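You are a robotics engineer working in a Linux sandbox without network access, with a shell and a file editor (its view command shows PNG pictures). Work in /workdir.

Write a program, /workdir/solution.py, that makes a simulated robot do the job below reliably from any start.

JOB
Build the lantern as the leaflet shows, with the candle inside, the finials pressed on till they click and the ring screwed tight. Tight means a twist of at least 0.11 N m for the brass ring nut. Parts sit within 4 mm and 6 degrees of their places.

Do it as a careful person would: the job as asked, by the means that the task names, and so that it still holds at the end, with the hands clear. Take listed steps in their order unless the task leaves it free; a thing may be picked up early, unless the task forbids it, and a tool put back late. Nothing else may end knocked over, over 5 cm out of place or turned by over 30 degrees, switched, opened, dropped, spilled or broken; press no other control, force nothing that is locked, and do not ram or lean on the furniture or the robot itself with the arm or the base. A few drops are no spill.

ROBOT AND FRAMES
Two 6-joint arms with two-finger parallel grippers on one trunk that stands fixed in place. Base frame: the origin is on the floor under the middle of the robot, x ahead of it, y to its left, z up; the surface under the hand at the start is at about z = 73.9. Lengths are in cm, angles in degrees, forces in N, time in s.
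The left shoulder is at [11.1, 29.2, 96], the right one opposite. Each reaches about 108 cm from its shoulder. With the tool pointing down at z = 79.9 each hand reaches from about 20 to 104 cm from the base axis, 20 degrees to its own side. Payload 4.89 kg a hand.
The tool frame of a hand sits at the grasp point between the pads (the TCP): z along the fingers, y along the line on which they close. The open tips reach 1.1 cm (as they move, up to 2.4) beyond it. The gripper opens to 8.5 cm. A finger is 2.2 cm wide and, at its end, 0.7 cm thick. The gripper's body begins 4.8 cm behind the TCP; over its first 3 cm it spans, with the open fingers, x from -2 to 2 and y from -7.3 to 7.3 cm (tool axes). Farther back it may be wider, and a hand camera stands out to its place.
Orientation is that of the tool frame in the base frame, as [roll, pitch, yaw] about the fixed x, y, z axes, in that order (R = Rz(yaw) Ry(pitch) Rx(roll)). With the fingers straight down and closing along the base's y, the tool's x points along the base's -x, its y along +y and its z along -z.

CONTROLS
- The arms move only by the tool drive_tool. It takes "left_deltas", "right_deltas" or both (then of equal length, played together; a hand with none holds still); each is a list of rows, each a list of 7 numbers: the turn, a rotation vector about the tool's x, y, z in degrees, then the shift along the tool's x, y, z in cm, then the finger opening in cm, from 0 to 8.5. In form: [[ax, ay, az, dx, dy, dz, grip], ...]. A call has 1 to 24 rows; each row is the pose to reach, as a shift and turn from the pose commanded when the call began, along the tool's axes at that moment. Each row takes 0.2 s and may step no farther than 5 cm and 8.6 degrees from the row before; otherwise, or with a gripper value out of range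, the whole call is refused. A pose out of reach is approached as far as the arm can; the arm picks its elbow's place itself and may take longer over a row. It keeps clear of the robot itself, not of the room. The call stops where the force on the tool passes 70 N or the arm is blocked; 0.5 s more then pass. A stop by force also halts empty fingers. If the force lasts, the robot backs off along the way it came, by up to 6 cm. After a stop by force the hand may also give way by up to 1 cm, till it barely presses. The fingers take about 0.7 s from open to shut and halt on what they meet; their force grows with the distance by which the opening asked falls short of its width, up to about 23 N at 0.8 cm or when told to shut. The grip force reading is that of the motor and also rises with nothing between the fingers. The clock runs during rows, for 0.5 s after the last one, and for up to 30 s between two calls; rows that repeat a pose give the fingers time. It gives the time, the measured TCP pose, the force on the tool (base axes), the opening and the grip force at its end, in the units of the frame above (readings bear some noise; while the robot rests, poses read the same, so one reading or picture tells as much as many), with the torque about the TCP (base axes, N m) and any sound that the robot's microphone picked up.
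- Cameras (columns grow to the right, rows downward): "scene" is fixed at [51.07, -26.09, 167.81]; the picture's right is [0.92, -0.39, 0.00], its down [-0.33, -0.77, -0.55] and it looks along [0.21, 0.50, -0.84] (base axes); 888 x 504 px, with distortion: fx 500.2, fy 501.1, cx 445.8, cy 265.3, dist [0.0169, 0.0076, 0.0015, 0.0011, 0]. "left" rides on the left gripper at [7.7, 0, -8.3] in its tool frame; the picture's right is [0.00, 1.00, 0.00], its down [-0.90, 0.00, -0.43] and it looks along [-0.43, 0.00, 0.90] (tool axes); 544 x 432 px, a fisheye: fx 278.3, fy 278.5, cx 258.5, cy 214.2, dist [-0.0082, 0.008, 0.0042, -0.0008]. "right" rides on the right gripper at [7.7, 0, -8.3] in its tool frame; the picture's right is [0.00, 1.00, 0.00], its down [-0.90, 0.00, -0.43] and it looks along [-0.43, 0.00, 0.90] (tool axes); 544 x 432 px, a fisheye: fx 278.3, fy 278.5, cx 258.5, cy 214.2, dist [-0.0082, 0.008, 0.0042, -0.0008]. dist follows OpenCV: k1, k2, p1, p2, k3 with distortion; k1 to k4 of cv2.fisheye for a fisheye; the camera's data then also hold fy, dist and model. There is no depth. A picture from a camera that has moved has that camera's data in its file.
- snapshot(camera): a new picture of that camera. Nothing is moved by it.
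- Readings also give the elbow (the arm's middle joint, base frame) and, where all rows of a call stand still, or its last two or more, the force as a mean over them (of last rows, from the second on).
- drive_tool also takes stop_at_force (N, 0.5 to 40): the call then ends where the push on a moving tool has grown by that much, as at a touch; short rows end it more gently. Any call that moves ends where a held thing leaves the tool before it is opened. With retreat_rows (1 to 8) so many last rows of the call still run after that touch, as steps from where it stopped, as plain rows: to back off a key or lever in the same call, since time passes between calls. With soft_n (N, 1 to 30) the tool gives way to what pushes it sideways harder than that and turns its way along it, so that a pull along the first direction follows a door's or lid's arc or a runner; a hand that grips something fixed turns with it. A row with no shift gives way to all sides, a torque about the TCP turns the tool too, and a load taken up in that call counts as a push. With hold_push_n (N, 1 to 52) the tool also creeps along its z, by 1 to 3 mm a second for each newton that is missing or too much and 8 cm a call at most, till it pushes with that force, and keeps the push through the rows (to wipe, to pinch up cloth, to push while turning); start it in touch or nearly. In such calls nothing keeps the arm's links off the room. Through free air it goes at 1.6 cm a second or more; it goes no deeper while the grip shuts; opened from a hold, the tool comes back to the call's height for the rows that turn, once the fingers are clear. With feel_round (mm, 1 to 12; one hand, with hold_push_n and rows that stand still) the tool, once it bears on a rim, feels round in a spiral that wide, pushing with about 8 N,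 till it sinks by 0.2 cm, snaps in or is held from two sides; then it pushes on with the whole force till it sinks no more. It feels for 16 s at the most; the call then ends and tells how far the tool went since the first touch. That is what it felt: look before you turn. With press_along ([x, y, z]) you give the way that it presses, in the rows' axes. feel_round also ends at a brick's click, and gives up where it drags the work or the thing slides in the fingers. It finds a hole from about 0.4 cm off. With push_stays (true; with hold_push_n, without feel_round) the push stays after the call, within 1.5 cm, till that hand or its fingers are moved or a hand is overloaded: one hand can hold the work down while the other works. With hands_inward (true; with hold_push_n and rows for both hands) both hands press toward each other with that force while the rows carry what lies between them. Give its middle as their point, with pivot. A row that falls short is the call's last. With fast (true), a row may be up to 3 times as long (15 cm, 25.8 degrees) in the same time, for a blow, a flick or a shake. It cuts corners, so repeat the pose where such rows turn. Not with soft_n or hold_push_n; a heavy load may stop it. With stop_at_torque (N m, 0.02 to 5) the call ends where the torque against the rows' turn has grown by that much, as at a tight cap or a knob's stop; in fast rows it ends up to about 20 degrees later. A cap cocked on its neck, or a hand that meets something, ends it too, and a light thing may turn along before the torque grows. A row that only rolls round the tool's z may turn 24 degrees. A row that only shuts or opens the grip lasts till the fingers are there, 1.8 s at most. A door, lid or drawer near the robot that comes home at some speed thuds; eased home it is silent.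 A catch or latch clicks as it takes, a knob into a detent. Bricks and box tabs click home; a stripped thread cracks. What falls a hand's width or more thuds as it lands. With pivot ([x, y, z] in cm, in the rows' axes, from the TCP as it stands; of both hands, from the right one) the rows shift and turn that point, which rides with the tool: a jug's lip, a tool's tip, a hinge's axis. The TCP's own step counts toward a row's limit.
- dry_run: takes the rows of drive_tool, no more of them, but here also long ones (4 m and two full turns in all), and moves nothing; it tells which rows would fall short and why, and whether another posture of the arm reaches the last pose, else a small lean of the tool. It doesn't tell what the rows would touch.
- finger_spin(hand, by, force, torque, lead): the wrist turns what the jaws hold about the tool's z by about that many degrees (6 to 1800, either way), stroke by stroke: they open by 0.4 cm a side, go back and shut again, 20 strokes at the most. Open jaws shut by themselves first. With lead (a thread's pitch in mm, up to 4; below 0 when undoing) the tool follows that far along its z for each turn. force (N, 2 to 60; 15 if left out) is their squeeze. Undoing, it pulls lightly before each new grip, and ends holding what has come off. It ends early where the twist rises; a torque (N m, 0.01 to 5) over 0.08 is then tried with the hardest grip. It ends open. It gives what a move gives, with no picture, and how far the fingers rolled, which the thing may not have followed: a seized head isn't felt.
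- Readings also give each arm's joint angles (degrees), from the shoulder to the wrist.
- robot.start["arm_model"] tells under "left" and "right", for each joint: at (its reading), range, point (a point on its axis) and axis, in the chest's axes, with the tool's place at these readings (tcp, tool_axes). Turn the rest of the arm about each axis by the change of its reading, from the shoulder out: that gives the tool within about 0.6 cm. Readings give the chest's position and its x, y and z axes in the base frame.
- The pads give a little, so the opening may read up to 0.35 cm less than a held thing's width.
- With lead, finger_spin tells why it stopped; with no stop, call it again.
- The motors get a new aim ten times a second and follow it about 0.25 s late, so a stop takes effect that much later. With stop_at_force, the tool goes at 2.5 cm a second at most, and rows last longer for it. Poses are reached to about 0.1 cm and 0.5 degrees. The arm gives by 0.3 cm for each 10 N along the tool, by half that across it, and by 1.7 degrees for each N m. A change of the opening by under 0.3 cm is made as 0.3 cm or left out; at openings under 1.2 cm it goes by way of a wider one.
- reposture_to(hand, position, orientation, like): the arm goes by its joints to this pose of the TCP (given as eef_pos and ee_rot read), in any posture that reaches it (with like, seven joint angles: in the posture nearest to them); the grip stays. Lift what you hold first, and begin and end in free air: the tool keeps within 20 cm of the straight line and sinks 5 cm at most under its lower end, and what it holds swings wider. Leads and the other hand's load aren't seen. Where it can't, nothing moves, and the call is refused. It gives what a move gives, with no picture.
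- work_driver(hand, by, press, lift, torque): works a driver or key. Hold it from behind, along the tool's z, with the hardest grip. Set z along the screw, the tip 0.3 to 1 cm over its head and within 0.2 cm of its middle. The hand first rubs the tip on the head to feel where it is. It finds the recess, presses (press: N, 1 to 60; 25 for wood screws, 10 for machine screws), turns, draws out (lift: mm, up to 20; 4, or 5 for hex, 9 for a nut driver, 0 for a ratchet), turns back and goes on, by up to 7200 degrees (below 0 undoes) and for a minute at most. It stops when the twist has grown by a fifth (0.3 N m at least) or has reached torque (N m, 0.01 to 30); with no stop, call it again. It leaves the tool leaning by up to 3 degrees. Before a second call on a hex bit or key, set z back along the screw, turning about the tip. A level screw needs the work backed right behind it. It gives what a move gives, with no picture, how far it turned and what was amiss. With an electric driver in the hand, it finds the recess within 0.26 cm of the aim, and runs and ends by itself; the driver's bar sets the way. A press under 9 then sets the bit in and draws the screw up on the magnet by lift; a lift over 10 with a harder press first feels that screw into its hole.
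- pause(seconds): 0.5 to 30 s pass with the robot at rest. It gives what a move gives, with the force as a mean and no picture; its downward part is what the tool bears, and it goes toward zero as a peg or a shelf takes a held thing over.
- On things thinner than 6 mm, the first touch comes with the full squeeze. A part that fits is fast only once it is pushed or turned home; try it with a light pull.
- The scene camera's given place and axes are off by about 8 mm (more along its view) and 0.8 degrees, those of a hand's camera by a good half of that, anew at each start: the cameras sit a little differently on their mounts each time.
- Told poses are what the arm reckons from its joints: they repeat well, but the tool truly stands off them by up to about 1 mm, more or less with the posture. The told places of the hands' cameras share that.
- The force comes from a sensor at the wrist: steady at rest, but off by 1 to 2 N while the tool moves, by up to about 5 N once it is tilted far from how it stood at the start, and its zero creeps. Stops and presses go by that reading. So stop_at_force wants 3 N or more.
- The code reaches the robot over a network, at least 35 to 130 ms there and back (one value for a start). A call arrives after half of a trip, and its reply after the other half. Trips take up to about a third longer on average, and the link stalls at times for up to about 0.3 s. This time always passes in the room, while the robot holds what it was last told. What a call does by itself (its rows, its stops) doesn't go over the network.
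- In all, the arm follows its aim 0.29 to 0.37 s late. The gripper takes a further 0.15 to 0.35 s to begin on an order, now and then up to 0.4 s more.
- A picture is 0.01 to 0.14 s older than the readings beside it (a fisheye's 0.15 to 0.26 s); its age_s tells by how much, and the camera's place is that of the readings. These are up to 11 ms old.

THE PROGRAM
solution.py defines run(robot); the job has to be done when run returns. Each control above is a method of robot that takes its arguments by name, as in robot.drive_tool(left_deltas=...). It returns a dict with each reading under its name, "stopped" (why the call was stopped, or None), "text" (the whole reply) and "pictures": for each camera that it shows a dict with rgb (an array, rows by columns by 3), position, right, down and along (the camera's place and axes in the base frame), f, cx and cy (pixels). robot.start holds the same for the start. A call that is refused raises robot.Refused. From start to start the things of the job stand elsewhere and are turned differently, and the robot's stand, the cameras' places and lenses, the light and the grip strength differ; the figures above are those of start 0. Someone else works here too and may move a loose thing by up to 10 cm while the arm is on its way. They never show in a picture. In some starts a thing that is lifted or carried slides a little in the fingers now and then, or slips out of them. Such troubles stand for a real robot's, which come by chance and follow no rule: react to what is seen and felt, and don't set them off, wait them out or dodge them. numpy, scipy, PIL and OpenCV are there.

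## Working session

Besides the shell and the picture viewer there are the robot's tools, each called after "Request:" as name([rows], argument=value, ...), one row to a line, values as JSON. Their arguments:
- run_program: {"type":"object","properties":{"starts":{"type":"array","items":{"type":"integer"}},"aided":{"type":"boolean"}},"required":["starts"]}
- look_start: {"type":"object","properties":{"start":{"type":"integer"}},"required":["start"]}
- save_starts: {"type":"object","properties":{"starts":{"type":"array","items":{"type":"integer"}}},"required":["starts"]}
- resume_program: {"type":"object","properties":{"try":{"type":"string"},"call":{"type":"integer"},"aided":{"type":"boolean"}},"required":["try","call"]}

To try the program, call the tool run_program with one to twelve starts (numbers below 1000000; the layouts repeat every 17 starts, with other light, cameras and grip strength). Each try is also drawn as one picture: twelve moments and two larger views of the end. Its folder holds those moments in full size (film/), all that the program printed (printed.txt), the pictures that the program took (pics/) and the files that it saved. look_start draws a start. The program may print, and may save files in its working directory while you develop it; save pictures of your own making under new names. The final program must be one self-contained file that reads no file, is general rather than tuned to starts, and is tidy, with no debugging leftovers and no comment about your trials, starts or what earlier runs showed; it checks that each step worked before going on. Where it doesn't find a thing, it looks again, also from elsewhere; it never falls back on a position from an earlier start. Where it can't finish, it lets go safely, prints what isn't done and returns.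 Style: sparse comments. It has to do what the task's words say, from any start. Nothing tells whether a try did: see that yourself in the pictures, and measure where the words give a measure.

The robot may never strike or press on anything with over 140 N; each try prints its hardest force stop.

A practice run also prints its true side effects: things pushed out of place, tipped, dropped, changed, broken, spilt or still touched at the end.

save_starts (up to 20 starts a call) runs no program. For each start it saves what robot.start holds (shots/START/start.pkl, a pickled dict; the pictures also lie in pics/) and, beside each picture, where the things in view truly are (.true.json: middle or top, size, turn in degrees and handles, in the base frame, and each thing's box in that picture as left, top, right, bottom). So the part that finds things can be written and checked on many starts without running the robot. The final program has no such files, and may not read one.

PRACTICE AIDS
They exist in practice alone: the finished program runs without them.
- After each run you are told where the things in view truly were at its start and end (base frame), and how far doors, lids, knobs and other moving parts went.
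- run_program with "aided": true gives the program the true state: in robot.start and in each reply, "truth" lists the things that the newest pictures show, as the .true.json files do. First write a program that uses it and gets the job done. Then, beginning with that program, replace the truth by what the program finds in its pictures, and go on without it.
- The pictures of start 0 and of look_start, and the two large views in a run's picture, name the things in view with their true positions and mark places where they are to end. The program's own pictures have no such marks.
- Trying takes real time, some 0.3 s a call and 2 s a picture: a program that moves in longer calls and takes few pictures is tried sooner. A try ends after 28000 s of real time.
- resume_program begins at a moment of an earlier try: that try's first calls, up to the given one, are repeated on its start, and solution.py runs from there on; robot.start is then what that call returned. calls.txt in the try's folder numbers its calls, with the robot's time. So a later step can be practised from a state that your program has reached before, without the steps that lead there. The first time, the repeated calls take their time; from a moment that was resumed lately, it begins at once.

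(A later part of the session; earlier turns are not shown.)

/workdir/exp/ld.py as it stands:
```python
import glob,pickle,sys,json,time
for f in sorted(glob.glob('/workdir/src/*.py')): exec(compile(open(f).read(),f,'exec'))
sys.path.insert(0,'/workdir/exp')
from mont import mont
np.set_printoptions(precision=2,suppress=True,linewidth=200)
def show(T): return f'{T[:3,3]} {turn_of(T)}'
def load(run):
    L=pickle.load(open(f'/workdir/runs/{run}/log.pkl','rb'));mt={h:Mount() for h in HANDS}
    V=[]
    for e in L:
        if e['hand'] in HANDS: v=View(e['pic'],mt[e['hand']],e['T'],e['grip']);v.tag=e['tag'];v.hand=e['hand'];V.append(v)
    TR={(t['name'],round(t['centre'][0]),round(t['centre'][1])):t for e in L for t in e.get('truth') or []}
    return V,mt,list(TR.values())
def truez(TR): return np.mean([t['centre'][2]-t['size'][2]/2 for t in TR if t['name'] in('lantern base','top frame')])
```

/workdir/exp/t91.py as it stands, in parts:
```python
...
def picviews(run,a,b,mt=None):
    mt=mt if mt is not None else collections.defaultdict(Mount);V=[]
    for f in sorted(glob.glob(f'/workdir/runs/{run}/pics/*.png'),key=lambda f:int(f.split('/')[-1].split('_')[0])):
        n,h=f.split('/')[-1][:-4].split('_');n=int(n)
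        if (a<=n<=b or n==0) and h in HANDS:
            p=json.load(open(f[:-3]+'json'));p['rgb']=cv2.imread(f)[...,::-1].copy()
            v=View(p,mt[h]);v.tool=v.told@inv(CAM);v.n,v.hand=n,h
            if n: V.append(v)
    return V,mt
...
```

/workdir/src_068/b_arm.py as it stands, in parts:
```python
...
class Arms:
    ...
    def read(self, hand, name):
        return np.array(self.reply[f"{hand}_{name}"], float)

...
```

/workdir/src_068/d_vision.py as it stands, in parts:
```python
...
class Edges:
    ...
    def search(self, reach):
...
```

```bash
cd /workdir && for s in 2198 2176; do grep 'push_n1[04]\|push_n3 ' runs/068_start$s/printed.txt | tail -12 | cut -c1-130; echo; done
```

```text
   c448 push_n14  d[ 0.    0.   -0.01] z96.92 F[-1.  1. 14.] M-0.03 w0.56 
   c449 push_n14  d[0. 0. 0.] z96.92 F[-2.  0. 14.] M-0.04 w0.56 
   c450 push_n14  d[0. 0. 0.] z96.92 F[-1.  0. 14.] M-0.02 w0.56 
   c455 push_n10,at_torq0.07 STOP d[-0.02 -0.04 -0.03] z96.86 F[ 0. -1. -0.] M-0.11 w0.56 
   c456 push_n14  d[ 0.01 -0.02 -0.01] z96.85 F[ 0.  0. 14.] M0.03 w0.56 
   c457 push_n14  d[ 0.01 -0.01 -0.01] z96.84 F[-1.  0. 14.] M0.03 w0.56 
   c458 push_n14  d[ 0.02 -0.01  0.  ] z96.84 F[-1.  0. 16.] M0.07 w0.56 
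   c459 push_n14  d[ 0.01 -0.01  0.  ] z96.84 F[-1.  1. 13.] M0.07 w0.56 
   c460 push_n14  d[0.   0.01 0.  ] z96.84 F[-1.  1. 13.] M0.1 w0.56 
   c461 push_n14  d[ 0.   -0.01  0.  ] z96.84 F[-1.  0. 13.] M0.1 w0.56 
   c462 push_n14  d[ 0.03  0.   -0.01] z96.83 F[-1.  1. 13.] M0.14 w0.56 
   c463 push_n3  d[-0.02  0.01  0.02] z96.85 F[1. 0. 3.] M-0.17 w0.56 

   c425 push_n10,at_torq0.07  d[ 0.05 -0.05 -0.07] z97.68 F[-1. -3.  8.] M-0.01 w0.55 
   c430 push_n10,at_torq0.07 STOP d[ 0.01 -0.01 -0.01] z97.72 F[ 0. -1.  3.] M-0.19 w0.55 
   c431 push_n14  d[ 0.06  0.01 -0.06] z97.66 F[-1. -0. 13.] M0.04 w0.55 
   c432 push_n14  d[0. 0. 0.] z97.66 F[-1. -1. 13.] M0.1 w0.55 
   c433 push_n14  d[0. 0. 0.] z97.66 F[-1. -1. 13.] M0.1 w0.55 
   c434 push_n14  d[0.   0.01 0.  ] z97.66 F[-1. -1. 13.] M0.1 w0.55 
   c435 push_n14  d[ 0.02 -0.01  0.  ] z97.66 F[-1. -1. 13.] M0.09 w0.55 
   c436 push_n14  d[0.   0.01 0.  ] z97.66 F[-1. -1. 13.] M0.13 w0.55 
   c437 push_n14  d[0.01 0.   0.  ] z97.66 F[-1. -1. 14.] M0.15 w0.55 
   c438 push_n14  d[-0.05  0.02  0.  ] z97.66 F[ 0. -2. 13.] M0.11 w0.55 
   c439 push_n14  d[ 0.03 -0.02 -0.01] z97.65 F[-1. -1. 15.] M0.16 w0.55 
   c440 push_n3  d[-0.03  0.    0.02] z97.67 F[-1. -0.  2.] M-0.08 w0.55 
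```

```bash
cd /workdir && cat > exp/t100.py <<'E'
import glob,re,numpy as np
R=[]
for f in sorted(glob.glob('runs/0[456]*_start*/printed.txt')):
    t=open(f).read()
    if 'FINISHED []' not in t or int(f[5:8])<46: continue
    t=t[t.rfind('MOVE'):]
    M=lambda l:float(re.search(r' M([-0-9.]+)',l)[1])
    free=[M(l) for l in t.split('\n') if 'push_n10' in l and 'STOP' not in l];end=[M(l) for l in t[t.rfind('push_n10'):].split('\n') if 'push_n14' in l]
    if len(free)>5 and end: R.append((f[5:-12],np.median(free),np.std(free),np.array(end)-np.median(free)))
print(len(R),'free med',np.percentile([r[1] for r in R],[0,10,50,90,100]),'noise',np.mean([r[2] for r in R]))
print('last',np.percentile([r[3][-1] for r in R],[0,5,10,50,90,100]))
for r in sorted(R,key=lambda r:r[3][-1])[:8]: print(r[0],round(r[1],2),r[3][-10:].round(2))
for r in sorted(R,key=lambda r:-len(r[3]))[:8]: print(r[0],round(r[1],2),len(r[3]),r[3].round(2))
E
python exp/t100.py
```

```text
73 free med [-0.025  0.     0.02   0.04   0.08 ] noise 0.008928759236046859
last [0.16  0.17  0.172 0.2   0.256 0.31 ]
049_start226 0.04 [0.02 0.12 0.11 0.13 0.13 0.14 0.16]
068_start2198 -0.02 [0.06 0.06 0.1  0.1  0.12 0.12 0.16]
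049_start221 0.03 [0.06 0.09 0.1  0.11 0.12 0.14 0.12 0.15 0.17]
049_start229 0.06 [-0.01  0.11  0.12  0.14  0.15  0.13  0.14  0.15  0.16  0.17]
049_start230 0.02 [0.08 0.07 0.11 0.14 0.12 0.15 0.17]
054_start240 0.03 [-0.01  0.07  0.1   0.14  0.15  0.17]
055_start247 0.03 [0.05 0.09 0.09 0.11 0.13 0.14 0.15 0.14 0.16 0.17]
068_start2176 -0.01 [0.05 0.11 0.11 0.11 0.1  0.14 0.16 0.12 0.17]
051_start223 0.02 14 [0.05 0.07 0.09 0.08 0.1  0.11 0.15 0.14 0.15 0.17 0.17 0.16 0.17 0.3 ]
055_start248 0.02 14 [0.03 0.07 0.06 0.06 0.07 0.08 0.1  0.14 0.14 0.17 0.15 0.15 0.16 0.2 ]
055_start250 0.01 13 [0.06 0.07 0.04 0.11 0.11 0.14 0.12 0.17 0.16 0.15 0.17 0.17 0.24]
056_start257 0.02 13 [0.04 0.04 0.05 0.09 0.08 0.12 0.12 0.13 0.13 0.15 0.17 0.15 0.18]
056_start267 -0.01 13 [0.06 0.07 0.09 0.11 0.1  0.13 0.11 0.13 0.16 0.17 0.16 0.13 0.24]
068_start2011 0.02 13 [0.06 0.06 0.09 0.1  0.11 0.12 0.13 0.14 0.14 0.15 0.14 0.15 0.23]
068_start76 0.01 13 [0.07 0.07 0.08 0.09 0.08 0.11 0.13 0.15 0.14 0.16 0.16 0.17 0.28]
049_start223 0.02 12 [0.01 0.09 0.1  0.13 0.14 0.16 0.16 0.18 0.14 0.17 0.19 0.31]
```

Request:
run_program(starts=[280,281,282,283,284,285,286,287,288,289,290,291])

```text
start 280: the program ran to its end; ended at 1084 s after 454 calls; force stops 0; side effects: none; picture: runs/069_start280/film.png
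truly, at the start (base frame, cm): lantern base middle [76.7, 6.0, 74.3], turned -67.0 degrees; grooved post middle [90.9, 38.8, 80.8], turned -96.0 degrees; lantern panel middle [87.5, -17.3, 79.2], turned -11.0 degrees; grooved post middle [90.3, 33.3, 80.8], turned 84.0 degrees; lantern panel middle [86.6, -21.8, 79.2], turned -11.0 degrees; grooved post middle [89.7, 27.7, 80.8], turned -6.0 degrees; lantern panel middle [85.8, -26.3, 79.2], turned -11.0 degrees; grooved post middle [89.2, 22.1, 80.8], turned 174.0 degrees; lantern panel middle [84.9, -30.8, 79.2], turned -11.0 degrees; battery candle middle [63.7, 21.6, 75.9], turned 60.0 degrees; top frame middle [73.6, -12.8, 73.6], turned 88.0 degrees; lantern roof middle [72.6, -34.7, 76.2], turned 69.0 degrees; pointed finial middle [64.1, 30.2, 74.0], turned 162.0 degrees; pointed finial middle [76.1, 29.3, 74.0], turned 16.0 degrees; pointed finial middle [76.7, 38.2, 74.0], turned 45.0 degrees; pointed finial middle [91.1, 6.2, 74.0], turned -62.0 degrees
truly, at the end (base frame, cm): lantern base middle [74.9, 2.6, 74.3], turned -3.0 degrees; grooved post middle [70.3, -1.5, 81.4], turned -5.0 degrees; lantern panel middle [79.4, 2.4, 81.0], turned 87.0 degrees; grooved post middle [79.6, 6.7, 81.4], turned 177.0 degrees; lantern panel middle [74.7, -1.8, 81.0], turned -4.0 degrees; grooved post middle [79.1, -2.1, 81.4], turned 87.0 degrees; lantern panel middle [75.3, 7.0, 81.0], turned -4.0 degrees; grooved post middle [70.8, 7.3, 81.4], turned -93.0 degrees; lantern panel middle [70.6, 2.9, 81.0], turned 86.0 degrees; top frame middle [75.0, 2.6, 87.2], turned 86.0 degrees; lantern roof middle [75.0, 2.6, 90.0], turned -93.0 degrees; pointed finial middle [79.1, -2.1, 89.1], turned -151.0 degrees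; pointed finial middle [79.6, 6.7, 89.1], turned 130.0 degrees; pointed finial middle [70.8, 7.3, 89.1], turned 108.0 degrees; pointed finial middle [70.3, -1.5, 89.1], turned 178.0 degrees; brass ring nut middle [75.0, 2.6, 94.3], turned 93.0 degrees
The lantern is built.

start 281: the program ran to its end; ended at 1002 s after 419 calls; force stops 0; side effects: none; picture: runs/069_start281/film.png
truly, at the start (base frame, cm): lantern base middle [87.1, 0.4, 76.0], turned -96.0 degrees; grooved post middle [96.8, 31.8, 82.5], turned -107.0 degrees; lantern panel middle [88.8, -16.3, 80.9], turned -12.0 degrees; grooved post middle [95.2, 26.4, 82.5], turned 73.0 degrees; lantern panel middle [87.9, -20.8, 80.9], turned -12.0 degrees; grooved post middle [93.5, 21.1, 82.5], turned -17.0 degrees; lantern panel middle [86.9, -25.3, 80.9], turned -12.0 degrees; grooved post middle [91.9, 15.7, 82.5], turned 163.0 degrees; lantern panel middle [86.0, -29.8, 80.9], turned -12.0 degrees; battery candle middle [66.9, 9.5, 77.6], turned -1.0 degrees; top frame middle [67.2, -6.0, 75.3], turned 104.0 degrees; lantern roof middle [68.2, -25.6, 77.8], turned 128.0 degrees; pointed finial middle [81.1, 34.8, 75.6], turned 168.0 degrees; pointed finial middle [88.7, 45.8, 75.6], turned -93.0 degrees; pointed finial middle [91.6, 39.9, 75.6], turned -132.0 degrees; pointed finial middle [77.1, 10.4, 75.6], turned 110.0 degrees
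truly, at the end (base frame, cm): lantern base middle [77.1, -4.2, 76.0], turned 38.0 degrees; grooved post middle [77.9, 2.0, 83.1], turned -141.0 degrees; lantern panel middle [73.6, -7.0, 82.7], turned 128.0 degrees; grooved post middle [76.3, -10.4, 83.1], turned 37.0 degrees; lantern panel middle [74.5, -0.8, 82.7], turned 38.0 degrees; grooved post middle [70.9, -3.4, 83.1], turned -53.0 degrees; lantern panel middle [80.6, -1.5, 82.7], turned 128.0 degrees; grooved post middle [83.4, -5.0, 83.1], turned 128.0 degrees; lantern panel middle [79.8, -7.7, 82.7], turned 38.0 degrees; battery candle middle [77.1, -4.2, 78.6], turned -76.0 degrees; top frame middle [77.2, -4.2, 88.9], turned -142.0 degrees; lantern roof middle [77.2, -4.2, 91.6], turned -52.0 degrees; pointed finial middle [77.9, 2.0, 90.8], turned -148.0 degrees; pointed finial middle [70.9, -3.4, 90.8], turned 99.0 degrees; pointed finial middle [76.3, -10.4, 90.8], turned 117.0 degrees; pointed finial middle [83.4, -5.0, 90.8], turned 103.0 degrees
The lantern is built.

start 282: the program ran to its end; ended at 1116 s after 463 calls; force stops 0; side effects: none; picture: runs/069_start282/film.png
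truly, at the start (base frame, cm): lantern base middle [85.6, 7.9, 75.1], turned 98.0 degrees; grooved post middle [86.7, 42.6, 81.6], turned -76.0 degrees; lantern panel middle [91.0, -7.3, 80.0], turned 33.0 degrees; grooved post middle [88.1, 37.2, 81.6], turned 104.0 degrees; lantern panel middle [93.6, -11.1, 80.0], turned 33.0 degrees; grooved post middle [89.5, 31.8, 81.6], turned 14.0 degrees; lantern panel middle [96.1, -15.0, 80.0], turned 33.0 degrees; grooved post middle [90.9, 26.4, 81.6], turned -166.0 degrees; lantern panel middle [98.6, -18.9, 80.0], turned 33.0 degrees; battery candle middle [64.4, 13.3, 76.7], turned 151.0 degrees; top frame middle [69.6, -12.7, 74.4], turned 175.0 degrees; lantern roof middle [67.9, -33.4, 77.0], turned 25.0 degrees; pointed finial middle [66.5, 25.8, 74.8], turned 24.0 degrees; pointed finial middle [79.9, 19.4, 74.8], turned 99.0 degrees; pointed finial middle [72.1, -0.7, 74.8], turned 177.0 degrees; pointed finial middle [67.0, -0.2, 74.8], turned 96.0 degrees
truly, at the end (base frame, cm): lantern base middle [73.4, -14.6, 75.1], turned -42.0 degrees; grooved post middle [79.6, -14.3, 82.2], turned 137.0 degrees; lantern panel middle [76.6, -17.5, 81.8], turned 47.0 degrees; grooved post middle [67.1, -14.8, 82.2], turned -42.0 degrees; grooved post middle [73.6, -20.8, 82.2], turned 47.0 degrees; lantern panel middle [70.4, -17.8, 81.8], turned -42.0 degrees; grooved post middle [73.1, -8.3, 82.2], turned -132.0 degrees; battery candle middle [73.3, -14.6, 77.7], turned 91.0 degrees; top frame middle [73.3, -14.5, 88.0], turned 137.0 degrees; lantern roof middle [73.3, -14.5, 90.8], turned 138.0 degrees; pointed finial middle [67.1, -14.8, 89.9], turned 154.0 degrees; pointed finial middle [79.6, -14.3, 89.9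], turned 100.0 degrees; pointed finial middle [73.6, -20.8, 89.9], turned -79.0 degrees; pointed finial middle [73.1, -8.3, 89.9], turned 98.0 degrees; brass ring nut middle [73.3, -14.5, 95.1], turned 124.0 degrees
Setback: the fingers missed the top frame.
The lantern is built.

start 283: the program ran to its end; ended at 1108 s after 455 calls; force stops 0; side effects: none; picture: runs/069_start283/film.png
truly, at the start (base frame, cm): lantern base middle [72.2, 22.9, 75.1], turned -95.0 degrees; grooved post middle [77.3, 60.3, 81.6], turned -60.0 degrees; lantern panel middle [90.6, 6.1, 80.0], turned 13.0 degrees; grooved post middle [80.0, 55.4, 81.6], turned 120.0 degrees; lantern panel middle [91.7, 1.7, 80.0], turned 13.0 degrees; grooved post middle [82.8, 50.5, 81.6], turned 30.0 degrees; lantern panel middle [92.7, -2.8, 80.0], turned 13.0 degrees; grooved post middle [85.6, 45.7, 81.6], turned -150.0 degrees; lantern panel middle [93.8, -7.3, 80.0], turned 13.0 degrees; battery candle middle [60.5, 38.8, 76.7], turned -147.0 degrees; top frame middle [74.9, 0.7, 74.4], turned -159.0 degrees; lantern roof middle [83.0, -17.5, 77.0], turned 40.0 degrees; pointed finial middle [73.9, 71.5, 74.8], turned 171.0 degrees; pointed finial middle [68.4, 44.5, 74.8], turned 132.0 degrees; pointed finial middle [85.0, 28.8, 74.8], turned 99.0 degrees; pointed finial middle [69.6, 34.4, 74.8], turned -75.0 degrees
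truly, at the end (base frame, cm): lantern base middle [75.3, 1.3, 75.1], turned 12.0 degrees; lantern panel middle [79.7, 2.2, 81.8], turned -79.0 degrees; grooved post middle [80.6, -2.1, 82.2], turned 102.0 degrees; lantern panel middle [76.3, -3.0, 81.8], turned 11.0 degrees; grooved post middle [70.1, 4.8, 82.2], turned -79.0 degrees; lantern panel middle [74.5, 5.6, 81.8], turned 11.0 degrees; grooved post middle [71.9, -3.9, 82.2], turned 11.0 degrees; lantern panel middle [71.0, 0.4, 81.8], turned 102.0 degrees; battery candle middle [75.4, 1.3, 77.7], turned -177.0 degrees; top frame middle [75.3, 1.3, 88.0], turned 101.0 degrees; lantern roof middle [75.3, 1.4, 90.8], turned 101.0 degrees; pointed finial middle [70.1, 4.8, 89.9], turned 72.0 degrees; pointed finial middle [71.9, -3.9, 89.9], turned -160.0 degrees; pointed finial middle [78.8, 6.5, 89.9], turned 123.0 degrees; pointed finial middle [80.6, -2.1, 89.9], turned -144.0 degrees; brass ring nut middle [75.3, 1.4, 95.1], turned 85.0 degrees
Setback: the roof is not where it was.
The lantern is built.

start 284: the program ran to its end; ended at 1067 s after 433 calls; force stops 0; side effects: none; picture: runs/069_start284/film.png
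truly, at the start (base frame, cm): lantern base middle [86.0, 19.3, 75.0], turned -85.0 degrees; grooved post middle [88.8, 55.5, 81.5], turned -88.0 degrees; lantern panel middle [86.1, 3.6, 79.9], turned 27.0 degrees; grooved post middle [89.0, 49.9, 81.5], turned 92.0 degrees; lantern panel middle [88.2, -0.5, 79.9], turned 27.0 degrees; grooved post middle [89.1, 44.3, 81.5], turned 2.0 degrees; lantern panel middle [90.3, -4.6, 79.9], turned 27.0 degrees; grooved post middle [89.3, 38.8, 81.5], turned -178.0 degrees; lantern panel middle [92.4, -8.7, 79.9], turned 27.0 degrees; battery candle middle [92.4, 31.5, 76.6], turned 144.0 degrees; top frame middle [72.4, -4.7, 74.3], turned 125.0 degrees; lantern roof middle [70.7, 10.1, 76.8], turned -71.0 degrees; pointed finial middle [72.0, 41.5, 74.6], turned 118.0 degrees; pointed finial middle [83.1, 38.6, 74.6], turned 37.0 degrees; pointed finial middle [66.0, 38.5, 74.6], turned 118.0 degrees; pointed finial middle [70.1, 19.1, 74.6], turned 112.0 degrees
truly, at the end (base frame, cm): lantern base middle [73.9, -8.9, 75.0], turned -85.0 degrees; grooved post middle [77.9, -4.1, 82.1], turned -176.0 degrees; lantern panel middle [78.3, -8.5, 81.7], turned -86.0 degrees; grooved post middle [69.1, -4.8, 82.1], turned -85.0 degrees; lantern panel middle [74.2, -13.3, 81.7], turned 4.0 degrees; grooved post middle [78.6, -12.9, 82.1], turned 95.0 degrees; lantern panel middle [73.5, -4.5, 81.7], turned 4.0 degrees; grooved post middle [69.8, -13.6, 82.1], turned 5.0 degrees; lantern panel middle [69.4, -9.2, 81.7], turned -86.0 degrees; battery candle middle [73.9, -8.9, 77.6], turned 24.0 degrees; top frame middle [73.8, -8.8, 87.9], turned 4.0 degrees; lantern roof middle [73.8, -8.7, 90.6], turned -176.0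 degrees; pointed finial middle [69.8, -13.6, 89.8], turned 173.0 degrees; pointed finial middle [69.1, -4.8, 89.8], turned 104.0 degrees; pointed finial middle [78.6, -12.9, 89.8], turned 176.0 degrees; pointed finial middle [77.9, -4.1, 89.8], turned 101.0 degrees
The lantern is built.

start 285: the program ran to its end; ended at 1419 s after 662 calls; force stops 0; side effects: none; picture: runs/069_start285/film.png
truly, at the start (base frame, cm): lantern base middle [87.0, 24.3, 74.5], turned -173.0 degrees; grooved post middle [83.2, 59.4, 81.0], turned -79.0 degrees; lantern panel middle [86.3, -4.4, 79.4], turned -18.0 degrees; grooved post middle [84.2, 53.9, 81.0], turned 101.0 degrees; lantern panel middle [84.8, -8.8, 79.4], turned -18.0 degrees; grooved post middle [85.3, 48.4, 81.0], turned 11.0 degrees; lantern panel middle [83.4, -13.2, 79.4], turned -18.0 degrees; grooved post middle [86.3, 42.9, 81.0], turned -169.0 degrees; lantern panel middle [82.0, -17.5, 79.4], turned -18.0 degrees; battery candle middle [68.8, 38.4, 76.2], turned 166.0 degrees; top frame middle [71.9, 9.8, 73.8], turned -94.0 degrees; lantern roof middle [69.7, -5.7, 76.4], turned 86.0 degrees; pointed finial middle [67.1, 58.9, 74.2], turned 45.0 degrees; pointed finial middle [74.5, 21.3, 74.2], turned 77.0 degrees; pointed finial middle [62.0, 55.4, 74.2], turned 156.0 degrees; pointed finial middle [59.3, 39.2, 74.2], turned 121.0 degrees
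truly, at the end (base frame, cm): lantern base middle [87.0, 24.3, 74.5], turned -173.0 degrees; grooved post middle [82.1, 28.2, 81.7], turned -82.0 degrees; lantern panel middle [91.4, 24.9, 81.2], turned -84.0 degrees; grooved post middle [91.9, 20.5, 81.7], turned 96.0 degrees; lantern panel middle [87.5, 20.0, 81.2], turned 6.0 degrees; grooved post middle [83.2, 19.5, 81.7], turned 7.0 degrees; lantern panel middle [86.5, 28.7, 81.2], turned -174.0 degrees; grooved post middle [90.9, 29.2, 81.7], turned -174.0 degrees; lantern panel middle [82.6, 23.9, 81.3], turned 97.0 degrees; top frame middle [87.0, 24.4, 87.5], turned -84.0 degrees; lantern roof middle [86.9, 24.5, 90.2], turned -84.0 degrees; pointed finial middle [82.1, 28.2, 89.3], turned 138.0 degrees; pointed finial middle [91.9, 20.5, 89.3], turned -153.0 degrees; pointed finial middle [90.9, 29.2, 89.3], turned 148.0 degrees; pointed finial middle [83.2, 19.5, 89.3], turned 109.0 degrees; brass ring nut middle [86.9, 24.5, 94.5], turned 105.0 degrees
Setback: a part slipped out of the fingers.
Setback: the panel does not go in.
Setback: a part slipped out of the fingers.
Setback: a part slipped out of the fingers.
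The lantern is built.

start 286: the program ran to its end; ended at 1058 s after 466 calls; force stops 0; side effects: none; picture: runs/069_start286/film.png
truly, at the start (base frame, cm): lantern base middle [79.5, 9.5, 74.5], turned -20.0 degrees; grooved post middle [85.7, 44.9, 81.0], turned -72.0 degrees; lantern panel middle [93.5, -12.1, 79.4], turned 0.0 degrees; grooved post middle [87.4, 39.6, 81.0], turned 108.0 degrees; lantern panel middle [93.5, -16.7, 79.4], turned 0.0 degrees; grooved post middle [89.0, 34.3, 81.0], turned 18.0 degrees; lantern panel middle [93.5, -21.3, 79.4], turned 0.0 degrees; grooved post middle [90.7, 28.9, 81.0], turned -162.0 degrees; lantern panel middle [93.5, -25.9, 79.4], turned 0.0 degrees; battery candle middle [71.7, 42.3, 76.1], turned -145.0 degrees; top frame middle [72.6, -10.8, 73.8], turned -108.0 degrees; lantern roof middle [78.6, -30.7, 76.4], turned -133.0 degrees; pointed finial middle [70.5, 22.2, 74.2], turned 116.0 degrees; pointed finial middle [87.3, 51.1, 74.2], turned -120.0 degrees; pointed finial middle [71.1, 32.4, 74.2], turned 106.0 degrees; pointed finial middle [84.5, -3.3, 74.2], turned 179.0 degrees
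truly, at the end (base frame, cm): lantern base middle [75.7, 4.1, 74.5], turned 71.0 degrees; grooved post middle [70.1, 1.5, 81.6], turned -19.0 degrees; lantern panel middle [71.5, 5.6, 81.2], turned 70.0 degrees; grooved post middle [81.3, 6.8, 81.6], turned 161.0 degrees; lantern panel middle [74.3, 0.0, 81.2], turned -20.0 degrees; grooved post middle [73.0, 9.8, 81.6], turned -109.0 degrees; lantern panel middle [77.2, 8.3, 81.2], turned -20.0 degrees; grooved post middle [78.5, -1.5, 81.6], turned 70.0 degrees; lantern panel middle [79.9, 2.7, 81.2], turned -109.0 degrees; battery candle middle [75.8, 4.1, 77.1], turned 38.0 degrees; top frame middle [75.7, 4.2, 87.4], turned -19.0 degrees; lantern roof middle [75.8, 4.2, 90.2], turned 160.0 degrees; pointed finial middle [78.5, -1.5, 89.3], turned -161.0 degrees; pointed finial middle [73.0, 9.8, 89.3], turned 61.0 degrees; pointed finial middle [70.1, 1.5, 89.3], turned -159.0 degrees; pointed finial middle [81.3, 6.8, 89.3], turned 140.0 degrees
Setback: a part slipped out of the fingers.
The lantern is built.

start 287: the program ran to its end; ended at 1043 s after 456 calls; force stops 0; side effects: none; picture: runs/069_start287/film.png
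truly, at the start (base frame, cm): lantern base middle [75.5, 32.8, 74.2], turned -70.0 degrees; grooved post middle [93.7, 39.2, 80.7], turned -107.0 degrees; lantern panel middle [88.2, -13.2, 79.1], turned 12.0 degrees; grooved post middle [92.1, 33.8, 80.7], turned 73.0 degrees; lantern panel middle [89.2, -17.7, 79.1], turned 12.0 degrees; grooved post middle [90.4, 28.5, 80.7], turned -17.0 degrees; lantern panel middle [90.1, -22.2, 79.1], turned 12.0 degrees; grooved post middle [88.8, 23.1, 80.7], turned 163.0 degrees; lantern panel middle [91.0, -26.7, 79.1], turned 12.0 degrees; battery candle middle [74.9, 2.4, 75.8], turned 134.0 degrees; top frame middle [73.9, -19.9, 73.5], turned 159.0 degrees; lantern roof middle [74.1, -43.2, 76.1], turned -119.0 degrees; pointed finial middle [70.4, 15.9, 73.9], turned 114.0 degrees; pointed finial middle [76.3, 11.6, 73.9], turned -142.0 degrees; pointed finial middle [102.1, 33.0, 73.9], turned 124.0 degrees; pointed finial middle [87.0, -4.9, 73.9], turned -46.0 degrees
truly, at the end (base frame, cm): lantern base middle [72.8, -14.8, 74.2], turned 40.0 degrees; grooved post middle [79.0, -15.4, 81.3], turned 130.0 degrees; lantern panel middle [76.2, -12.0, 80.9], turned 130.0 degrees; grooved post middle [66.6, -14.3, 81.3], turned -52.0 degrees; lantern panel middle [75.7, -18.2, 80.9], turned 40.0 degrees; grooved post middle [73.3, -8.6, 81.3], turned -140.0 degrees; lantern panel middle [70.0, -11.4, 80.9], turned 40.0 degrees; grooved post middle [72.2, -21.0, 81.3], turned 40.0 degrees; lantern panel middle [69.4, -17.7, 80.9], turned 130.0 degrees; battery candle middle [72.8, -14.9, 76.8], turned 59.0 degrees; top frame middle [72.8, -14.8, 87.1], turned 131.0 degrees; lantern roof middle [72.8, -14.8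, 89.9], turned -137.0 degrees; pointed finial middle [73.3, -8.6, 89.0], turned 121.0 degrees; pointed finial middle [79.0, -15.4, 89.0], turned 122.0 degrees; pointed finial middle [66.6, -14.3, 89.0], turned 167.0 degrees; pointed finial middle [72.2, -21.1, 89.0], turned -49.0 degrees
The lantern is built.

start 288: the program ran to its end; ended at 1033 s after 442 calls; force stops 0; side effects: none; picture: runs/069_start288/film.png
truly, at the start (base frame, cm): lantern base middle [93.4, 21.7, 75.2], turned 0.0 degrees; grooved post middle [96.7, 53.5, 81.7], turned -102.0 degrees; lantern panel middle [90.2, -8.3, 80.1], turned 2.0 degrees; grooved post middle [95.5, 48.0, 81.7], turned 78.0 degrees; lantern panel middle [90.3, -12.9, 80.1], turned 2.0 degrees; grooved post middle [94.4, 42.5, 81.7], turned -12.0 degrees; lantern panel middle [90.4, -17.5, 80.1], turned 2.0 degrees; grooved post middle [93.3, 37.0, 81.7], turned 168.0 degrees; lantern panel middle [90.6, -22.1, 80.1], turned 2.0 degrees; battery candle middle [78.7, 33.4, 76.8], turned -10.0 degrees; top frame middle [74.4, 9.6, 74.5], turned 20.0 degrees; lantern roof middle [95.4, 5.3, 77.1], turned -113.0 degrees; pointed finial middle [78.3, 48.1, 74.9], turned -53.0 degrees; pointed finial middle [77.3, 55.9, 74.9], turned 27.0 degrees; pointed finial middle [72.6, 26.5, 74.9], turned 137.0 degrees; pointed finial middle [83.4, 35.2, 74.9], turned 110.0 degrees
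truly, at the end (base frame, cm): lantern base middle [76.0, -8.5, 75.2], turned 89.0 degrees; grooved post middle [80.4, -12.9, 82.3], turned 90.0 degrees; lantern panel middle [71.6, -8.4, 81.9], turned 89.0 degrees; grooved post middle [71.5, -12.8, 82.3], turned -1.0 degrees; lantern panel middle [76.0, -12.9, 81.9], turned -1.0 degrees; grooved post middle [71.7, -4.0, 82.3], turned -92.0 degrees; lantern panel middle [76.2, -4.1, 81.9], turned -1.0 degrees; grooved post middle [80.5, -4.1, 82.3], turned 179.0 degrees; lantern panel middle [80.5, -8.5, 81.9], turned 89.0 degrees; top frame middle [76.1, -8.5, 88.1], turned 89.0 degrees; lantern roof middle [76.0, -8.4, 90.9], turned 179.0 degrees; pointed finial middle [80.6, -4.1, 90.0], turned 112.0 degrees; pointed finial middle [71.5, -12.8, 90.0], turned -173.0 degrees; pointed finial middle [71.7, -4.0, 90.0], turned -162.0 degrees; pointed finial middle [80.4, -12.9, 90.0], turned -177.0 degrees; brass ring nut middle [76.0, -8.4, 95.2], turned 83.0 degrees
Setback: the fingers missed the roof.
The lantern is built.

start 289: the program ran to its end; ended at 1032 s after 455 calls; force stops 0; side effects: none; picture: runs/069_start289/film.png
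truly, at the start (base frame, cm): lantern base middle [85.6, 26.1, 76.0], turned -173.0 degrees; grooved post middle [81.6, 58.8, 82.5], turned -79.0 degrees; lantern panel middle [89.0, 12.5, 80.9], turned 15.0 degrees; grooved post middle [82.7, 53.3, 82.5], turned 101.0 degrees; lantern panel middle [90.1, 8.1, 80.9], turned 15.0 degrees; grooved post middle [83.7, 47.8, 82.5], turned 11.0 degrees; lantern panel middle [91.3, 3.6, 80.9], turned 15.0 degrees; grooved post middle [84.8, 42.3, 82.5], turned -169.0 degrees; lantern panel middle [92.4, -0.8, 80.9], turned 15.0 degrees; battery candle middle [70.1, 14.1, 77.6], turned -36.0 degrees; top frame middle [74.2, 1.7, 75.3], turned 113.0 degrees; lantern roof middle [79.9, -15.1, 77.8], turned -82.0 degrees; pointed finial middle [70.2, 38.0, 75.6], turned 72.0 degrees; pointed finial middle [63.5, 46.0, 75.6], turned -179.0 degrees; pointed finial middle [74.8, 42.6, 75.6], turned -132.0 degrees; pointed finial middle [68.6, 57.2, 75.6], turned 92.0 degrees
truly, at the end (base frame, cm): lantern base middle [71.3, 19.7, 76.0], turned -39.0 degrees; grooved post middle [65.0, 19.0, 83.1], turned -39.0 degrees; grooved post middle [72.0, 13.5, 83.1], turned 53.0 degrees; lantern panel middle [74.0, 23.1, 82.7], turned 141.0 degrees; grooved post middle [70.6, 25.9, 83.1], turned -129.0 degrees; lantern panel middle [68.6, 16.2, 82.7], turned 142.0 degrees; grooved post middle [77.5, 20.4, 83.1], turned 142.0 degrees; lantern panel middle [67.8, 22.4, 82.7], turned 51.0 degrees; battery candle middle [71.3, 19.7, 78.6], turned -126.0 degrees; top frame middle [71.3, 19.7, 88.9], turned 51.0 degrees; lantern roof middle [71.3, 19.8, 91.6], turned 142.0 degrees; pointed finial middle [77.5, 20.4, 90.8], turned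 54.0 degrees; pointed finial middle [65.0, 19.0, 90.8], turned -134.0 degrees; pointed finial middle [72.0, 13.5, 90.8], turned -132.0 degrees; pointed finial middle [70.6, 25.9, 90.8], turned 74.0 degrees; brass ring nut middle [71.3, 19.8, 95.9], turned 104.0 degrees
The lantern is built.

start 290: the program ran to its end; ended at 961 s after 415 calls; force stops 0; side effects: none; picture: runs/069_start290/film.png
truly, at the start (base frame, cm): lantern base middle [77.6, -45.3, 75.9], turned -127.0 degrees; grooved post middle [99.1, -17.7, 82.4], turned -127.0 degrees; lantern panel middle [68.7, -53.7, 80.8], turned -36.0 degrees; grooved post middle [95.8, -22.2, 82.4], turned 53.0 degrees; lantern panel middle [66.0, -57.5, 80.8], turned -36.0 degrees; grooved post middle [92.4, -26.7, 82.4], turned -37.0 degrees; lantern panel middle [63.3, -61.2, 80.8], turned -36.0 degrees; grooved post middle [89.0, -31.1, 82.4], turned 143.0 degrees; lantern panel middle [60.6, -64.9, 80.8], turned -36.0 degrees; battery candle middle [99.3, -2.0, 77.5], turned 102.0 degrees; top frame middle [50.1, -49.0, 75.2], turned -53.0 degrees; lantern roof middle [42.9, -69.8, 77.8], turned 164.0 degrees; pointed finial middle [66.8, -39.5, 75.5], turned -133.0 degrees; pointed finial middle [88.5, -15.5, 75.5], turned 135.0 degrees; pointed finial middle [82.0, -27.1, 75.5], turned 96.0 degrees; pointed finial middle [92.3, -37.5, 75.6], turned -128.0 degrees
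truly, at the end (base frame, cm): lantern base middle [77.5, -45.2, 75.9], turned -127.0 degrees; grooved post middle [71.4, -46.0, 83.0], turned -37.0 degrees; lantern panel middle [74.0, -42.5, 82.6], turned 52.0 degrees; grooved post middle [76.8, -39.0, 83.0], turned -127.0 degrees; lantern panel middle [74.8, -48.7, 82.6], turned -39.0 degrees; grooved post middle [78.3, -51.4, 83.0], turned 52.0 degrees; lantern panel middle [81.1, -47.9, 82.6], turned -129.0 degrees; grooved post middle [83.8, -44.4, 83.0], turned 143.0 degrees; lantern panel middle [80.2, -41.7, 82.6], turned -38.0 degrees; battery candle middle [77.5, -45.1, 78.5], turned -62.0 degrees; top frame middle [77.5, -45.2, 88.8], turned 51.0 degrees; lantern roof middle [77.6, -45.1, 91.6], turned -130.0 degrees; pointed finial middle [76.8, -39.0, 90.7], turned 155.0 degrees; pointed finial middle [83.7, -44.4, 90.7], turned 141.0 degrees; pointed finial middle [78.3, -51.4, 90.7], turned -90.0 degrees; pointed finial middle [71.4, -46.0, 90.7], turned 82.0 degrees
The lantern is built.

start 291: the program ran to its end; ended at 1156 s after 497 calls; force stops 0; side effects: none; picture: runs/069_start291/film.png
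truly, at the start (base frame, cm): lantern base middle [79.9, -3.1, 75.9], turned 14.0 degrees; grooved post middle [82.4, 32.4, 82.4], turned -72.0 degrees; lantern panel middle [86.5, -29.4, 80.8], turned -26.0 degrees; grooved post middle [84.2, 27.1, 82.4], turned 108.0 degrees; lantern panel middle [84.5, -33.6, 80.8], turned -26.0 degrees; grooved post middle [85.9, 21.8, 82.4], turned 18.0 degrees; lantern panel middle [82.5, -37.7, 80.8], turned -26.0 degrees; grooved post middle [87.7, 16.5, 82.4], turned -162.0 degrees; lantern panel middle [80.5, -41.9, 80.8], turned -26.0 degrees; battery candle middle [59.0, -18.5, 77.6], turned 170.0 degrees; top frame middle [68.5, -25.1, 75.2], turned 168.0 degrees; lantern roof middle [61.6, -39.9, 77.8], turned 104.0 degrees; pointed finial middle [72.3, 11.5, 75.6], turned -97.0 degrees; pointed finial middle [60.6, -2.1, 75.6], turned 112.0 degrees; pointed finial middle [100.1, 34.9, 75.6], turned 148.0 degrees; pointed finial middle [90.8, 7.9, 75.6], turned -3.0 degrees
truly, at the end (base frame, cm): lantern base middle [79.9, -3.0, 75.9], turned 14.0 degrees; grooved post middle [85.3, -6.2, 83.0], turned 103.0 degrees; lantern panel middle [84.2, -2.0, 82.6], turned 104.0 degrees; grooved post middle [74.6, 0.2, 83.0], turned -75.0 degrees; lantern panel middle [75.6, -4.0, 82.6], turned -76.0 degrees; grooved post middle [76.7, -8.4, 83.0], turned 14.0 degrees; lantern panel middle [81.0, -7.3, 82.6], turned 14.0 degrees; grooved post middle [83.1, 2.3, 83.0], turned -166.0 degrees; lantern panel middle [78.9, 1.3, 82.6], turned 14.0 degrees; battery candle middle [79.9, -3.1, 78.6], turned -33.0 degrees; top frame middle [79.9, -3.0, 88.8], turned -167.0 degrees; lantern roof middle [79.9, -3.0, 91.6],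 turned -77.0 degrees; pointed finial middle [76.7, -8.4, 90.7], turned -156.0 degrees; pointed finial middle [85.3, -6.2, 90.7], turned -128.0 degrees; pointed finial middle [74.6, 0.2, 90.7], turned 155.0 degrees; pointed finial middle [83.1, 2.3, 90.7], turned 113.0 degrees
Setback: a part slipped out of the fingers.
The lantern is built.
```

```bash
cd /workdir && cmp solution.py final_candidate_2.py && echo same && wc -l solution.py && ls runs | grep '^069' && ls runs/069_start280 runs/069_start280/film && sed -n 1,40p exp/plot.py
```

```text
same
2222 solution.py
069_start280
069_start281
069_start282
069_start283
069_start284
069_start285
069_start286
069_start287
069_start288
069_start289
069_start290
069_start291
runs/069_start280:
calls.txt
film
film.png
pics
printed.txt
solution.py

runs/069_start280/film:
00_0s.png
01_27s.png
02_83s.png
03_141s.png
04_202s.png
05_259s.png
06_359s.png
07_447s.png
08_614s.png
09_764s.png
10_998s.png
11_1084s.png
exec(open('/workdir/exp/ld.py').read())
KINDS={k.name:k for k in (BASE,LEAFLET,*RACKS,*STEPS)}
def world(s):
    F=pickle.load(open('/workdir/exp/found.pkl','rb'))[s]
    t=Table.__new__(Table);t.doubt=0;t.pose,t.half=F['table']
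    return t,[Thing(KINDS[n],P) for n,P in F['things']]
def draw(t,things,label='',S=3.2,extra=()):
    im=np.full((int(105*S),int(200*S),3),255,np.uint8)
    px=lambda p:np.c_[(90-p[:,1])*S,(135-p[:,0])*S]
    cv2.fillConvexPoly(im,cv2.convexHull(px(apply(t.pose,block(*t.half,0))).astype(np.int32)),(190,210,240))
    col=dict(dark=(90,40,20),pale=(220,170,60),white=(255,255,255),brass=(255,0,0),oak=(150,120,80))
    for a in sorted(things,key=lambda a:a.centre[2]):
        im[paint(im.shape[:2],a,px)>0]=col[a.kind.colour]
    for a in extra: cv2.polylines(im,[cv2.convexHull(px(apply(a.pose,a.kind.shape.corners)).astype(np.int32))],True,(0,160,0),1)
    for y in(-42,42): cv2.circle(im,tuple(px(np.array([[6,y]]))[0].astype(int)),int(87*S),(0,0,0),1)
    cv2.putText(im,str(label),(5,15),0,.5,(0,0,0));return im
if __name__=='__main__' and sys.argv[0].endswith('plot.py'):
    mont([draw(*world(s),s) for s in pickle.load(open('exp/found.pkl','rb'))],'v/a.png',4)
def log(run): return pickle.load(open(f'/workdir/runs/{run}/log.pkl','rb'))
def state(e):
    t=Table.__new__(Table);t.doubt=0;t.pose,t.half=e['table'];th=[Thing(KINDS[n],P.copy()) for n,P,_ in e['things']]
    b=Bench(t,th,Bench(t,[]).home);b.built=[a for a,x in zip(th,e['things']) if x[2]];return b
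def views(L,idx):
    mt={}
    for h,(P,tint) in L[-1]['mt'].items(): mt[h]=Mount();mt[h].pose,mt[h].tint=P,tint
    out=[]
    for i in idx:
        e=L[i];p=dict(e['pic']);p['rgb']=cv2.imdecode(p['rgb'],1);out.append(View(p,mt[e['hand']],e['T'],e['grip']))
    return out
def over(v,things=(),sc=1.,others=(),label='',crop=None):
    im=cv2.resize(v.picture['rgb'],None,fx=sc,fy=sc,interpolation=cv2.INTER_CUBIC if sc>1 else cv2.INTER_AREA)
    for t in things:
        for p in (v.project(apply(t.pose,Edges(v,t,others).points))+.5)*sc: cv2.circle(im,tuple(p.astype(int)),int(sc>1.5),(0,255,0),-1)
    if crop is not None:
        c=(v.project(crop[0])*sc).astype(int);r=crop[1];im=np.pad(im,((r,r),(r,r),(0,0)));c=np.clip(c,0,[im.shape[1]-2*r,im.shape[0]-2*r]);im=im[c[1]:c[1]+2*r,c[0]:c[0]+2*r].copy()
    cv2.putText(im,str(label),(4,14),0,.5,(255,255,0));return im
```

```bash
cd /workdir && for d in runs/069_start*; do echo "== $d"; cat $d/printed.txt; done; grep -n "open(\|pickle\|truth\|import " solution.py; grep -n "#" solution.py | head -40
```

```text
== runs/069_start280
The lantern is built.
== runs/069_start281
The lantern is built.
== runs/069_start282
Setback: the fingers missed the top frame.
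The lantern is built.
== runs/069_start283
Setback: the roof is not where it was.
The lantern is built.
== runs/069_start284
The lantern is built.
== runs/069_start285
Setback: a part slipped out of the fingers.
Setback: the panel does not go in.
Setback: a part slipped out of the fingers.
Setback: a part slipped out of the fingers.
The lantern is built.
== runs/069_start286
Setback: a part slipped out of the fingers.
The lantern is built.
== runs/069_start287
The lantern is built.
== runs/069_start288
Setback: the fingers missed the roof.
The lantern is built.
== runs/069_start289
The lantern is built.
== runs/069_start290
The lantern is built.
== runs/069_start291
Setback: a part slipped out of the fingers.
The lantern is built.
2:import collections
3:import contextlib
4:import functools
5:import itertools
7:import cv2
8:import numpy as np
9:from scipy import ndimage
10:from scipy.sparse.csgraph import dijkstra
11:from scipy.spatial import ConvexHull
12:from scipy.spatial.transform import Rotation
24:# ---------------------------------------------------------------- geometry
257:# ---------------------------------------------------------------- the robot's build
410:# ---------------------------------------------------------------- the kit
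473:# Logarithms of red over green and of green over blue, against the table's colour.
475:# Turns end for end that leave a part looking much the same.
534:# ---------------------------------------------------------------- seeing
536:TABLE_HEIGHT = 74.0  # a first guess; the survey measures it
742:            # Shading and shadows mislead on round things; their hue against the table does not.
1084:# ---------------------------------------------------------------- planning
1087:LENS_BACK = np.array([0.0, 0.43, -0.9])  # from the fingers toward the wrist, in a hand camera's axes
1089:BERTH = 1.6  # kept from things while travelling
1090:ELBOW_ROOM = 4.5  # kept from the other arm besides
1257:STANDING_DROP = 1.4  # the fingers reach below the ring's foot while they stand it up
1510:# ---------------------------------------------------------------- finding things
1798:# ---------------------------------------------------------------- building
1801:# Offsets along and across the line on which the fingers close; across it a part can slide and swing.
1805:# A panel finds its grooves one corner after the other, then sways to shake itself in.
1811:TIGHT = 0.21  # N m
1812:PITCH = 1.2  # mm
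1819:        self.hang = None  # how far under the tool the held part was felt to end
1855:        elif part.kind is POST and self.width(hand) < move.hold.width - 1.2:  # caught by its pin
2052:        self.roll(hand, -4, 1, hold_push_n=3)  # back to the middle of the roof's play
2117:                self.bench.shunned.pop()  # the grip was not to blame
```

```bash
cd /workdir && python3 - <<'E'
import glob,cv2,numpy as np
ims=[];ims2=[]
for d in sorted(glob.glob('runs/069_start*')):
    f=sorted(glob.glob(d+'/film/*.png'))[-1]
    im=cv2.imread(f);print(d,f,im.shape)
    im=cv2.resize(im,(640,int(640*im.shape[0]/im.shape[1])),interpolation=cv2.INTER_AREA)
    cv2.putText(im,d[-3:],(5,40),0,.8,(0,255,255),2);ims.append(im)
    p=sorted(glob.glob(d+'/pics/*.png'))[-1]
    im=cv2.resize(cv2.imread(p),(544,432));cv2.putText(im,d[-3:]+' '+p.split('/')[-1],(5,20),0,.6,(0,255,255),2);ims2.append(im)
def mont(ims,n,out):
    h=max(i.shape[0] for i in ims);ims=[np.pad(i,((0,h-i.shape[0]),(0,0),(0,0))) for i in ims]
    cv2.imwrite(out,np.vstack([np.hstack(ims[i:i+n]) for i in range(0,len(ims),n)]))
mont(ims,3,'v/end069_film.png');mont(ims2,4,'v/end069_hand.png')
E
```

```text
runs/069_start280 runs/069_start280/film/11_1084s.png (400, 640, 3)
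runs/069_start281 runs/069_start281/film/11_1002s.png (400, 640, 3)
runs/069_start282 runs/069_start282/film/11_1116s.png (400, 640, 3)
runs/069_start283 runs/069_start283/film/11_1108s.png (400, 640, 3)
runs/069_start284 runs/069_start284/film/11_1067s.png (400, 640, 3)
runs/069_start285 runs/069_start285/film/11_1419s.png (400, 640, 3)
runs/069_start286 runs/069_start286/film/11_1058s.png (400, 640, 3)
runs/069_start287 runs/069_start287/film/11_1043s.png (400, 640, 3)
runs/069_start288 runs/069_start288/film/11_1033s.png (400, 640, 3)
runs/069_start289 runs/069_start289/film/11_1032s.png (400, 640, 3)
runs/069_start290 runs/069_start290/film/11_961s.png (400, 640, 3)
runs/069_start291 runs/069_start291/film/11_1156s.png (400, 640, 3)
```

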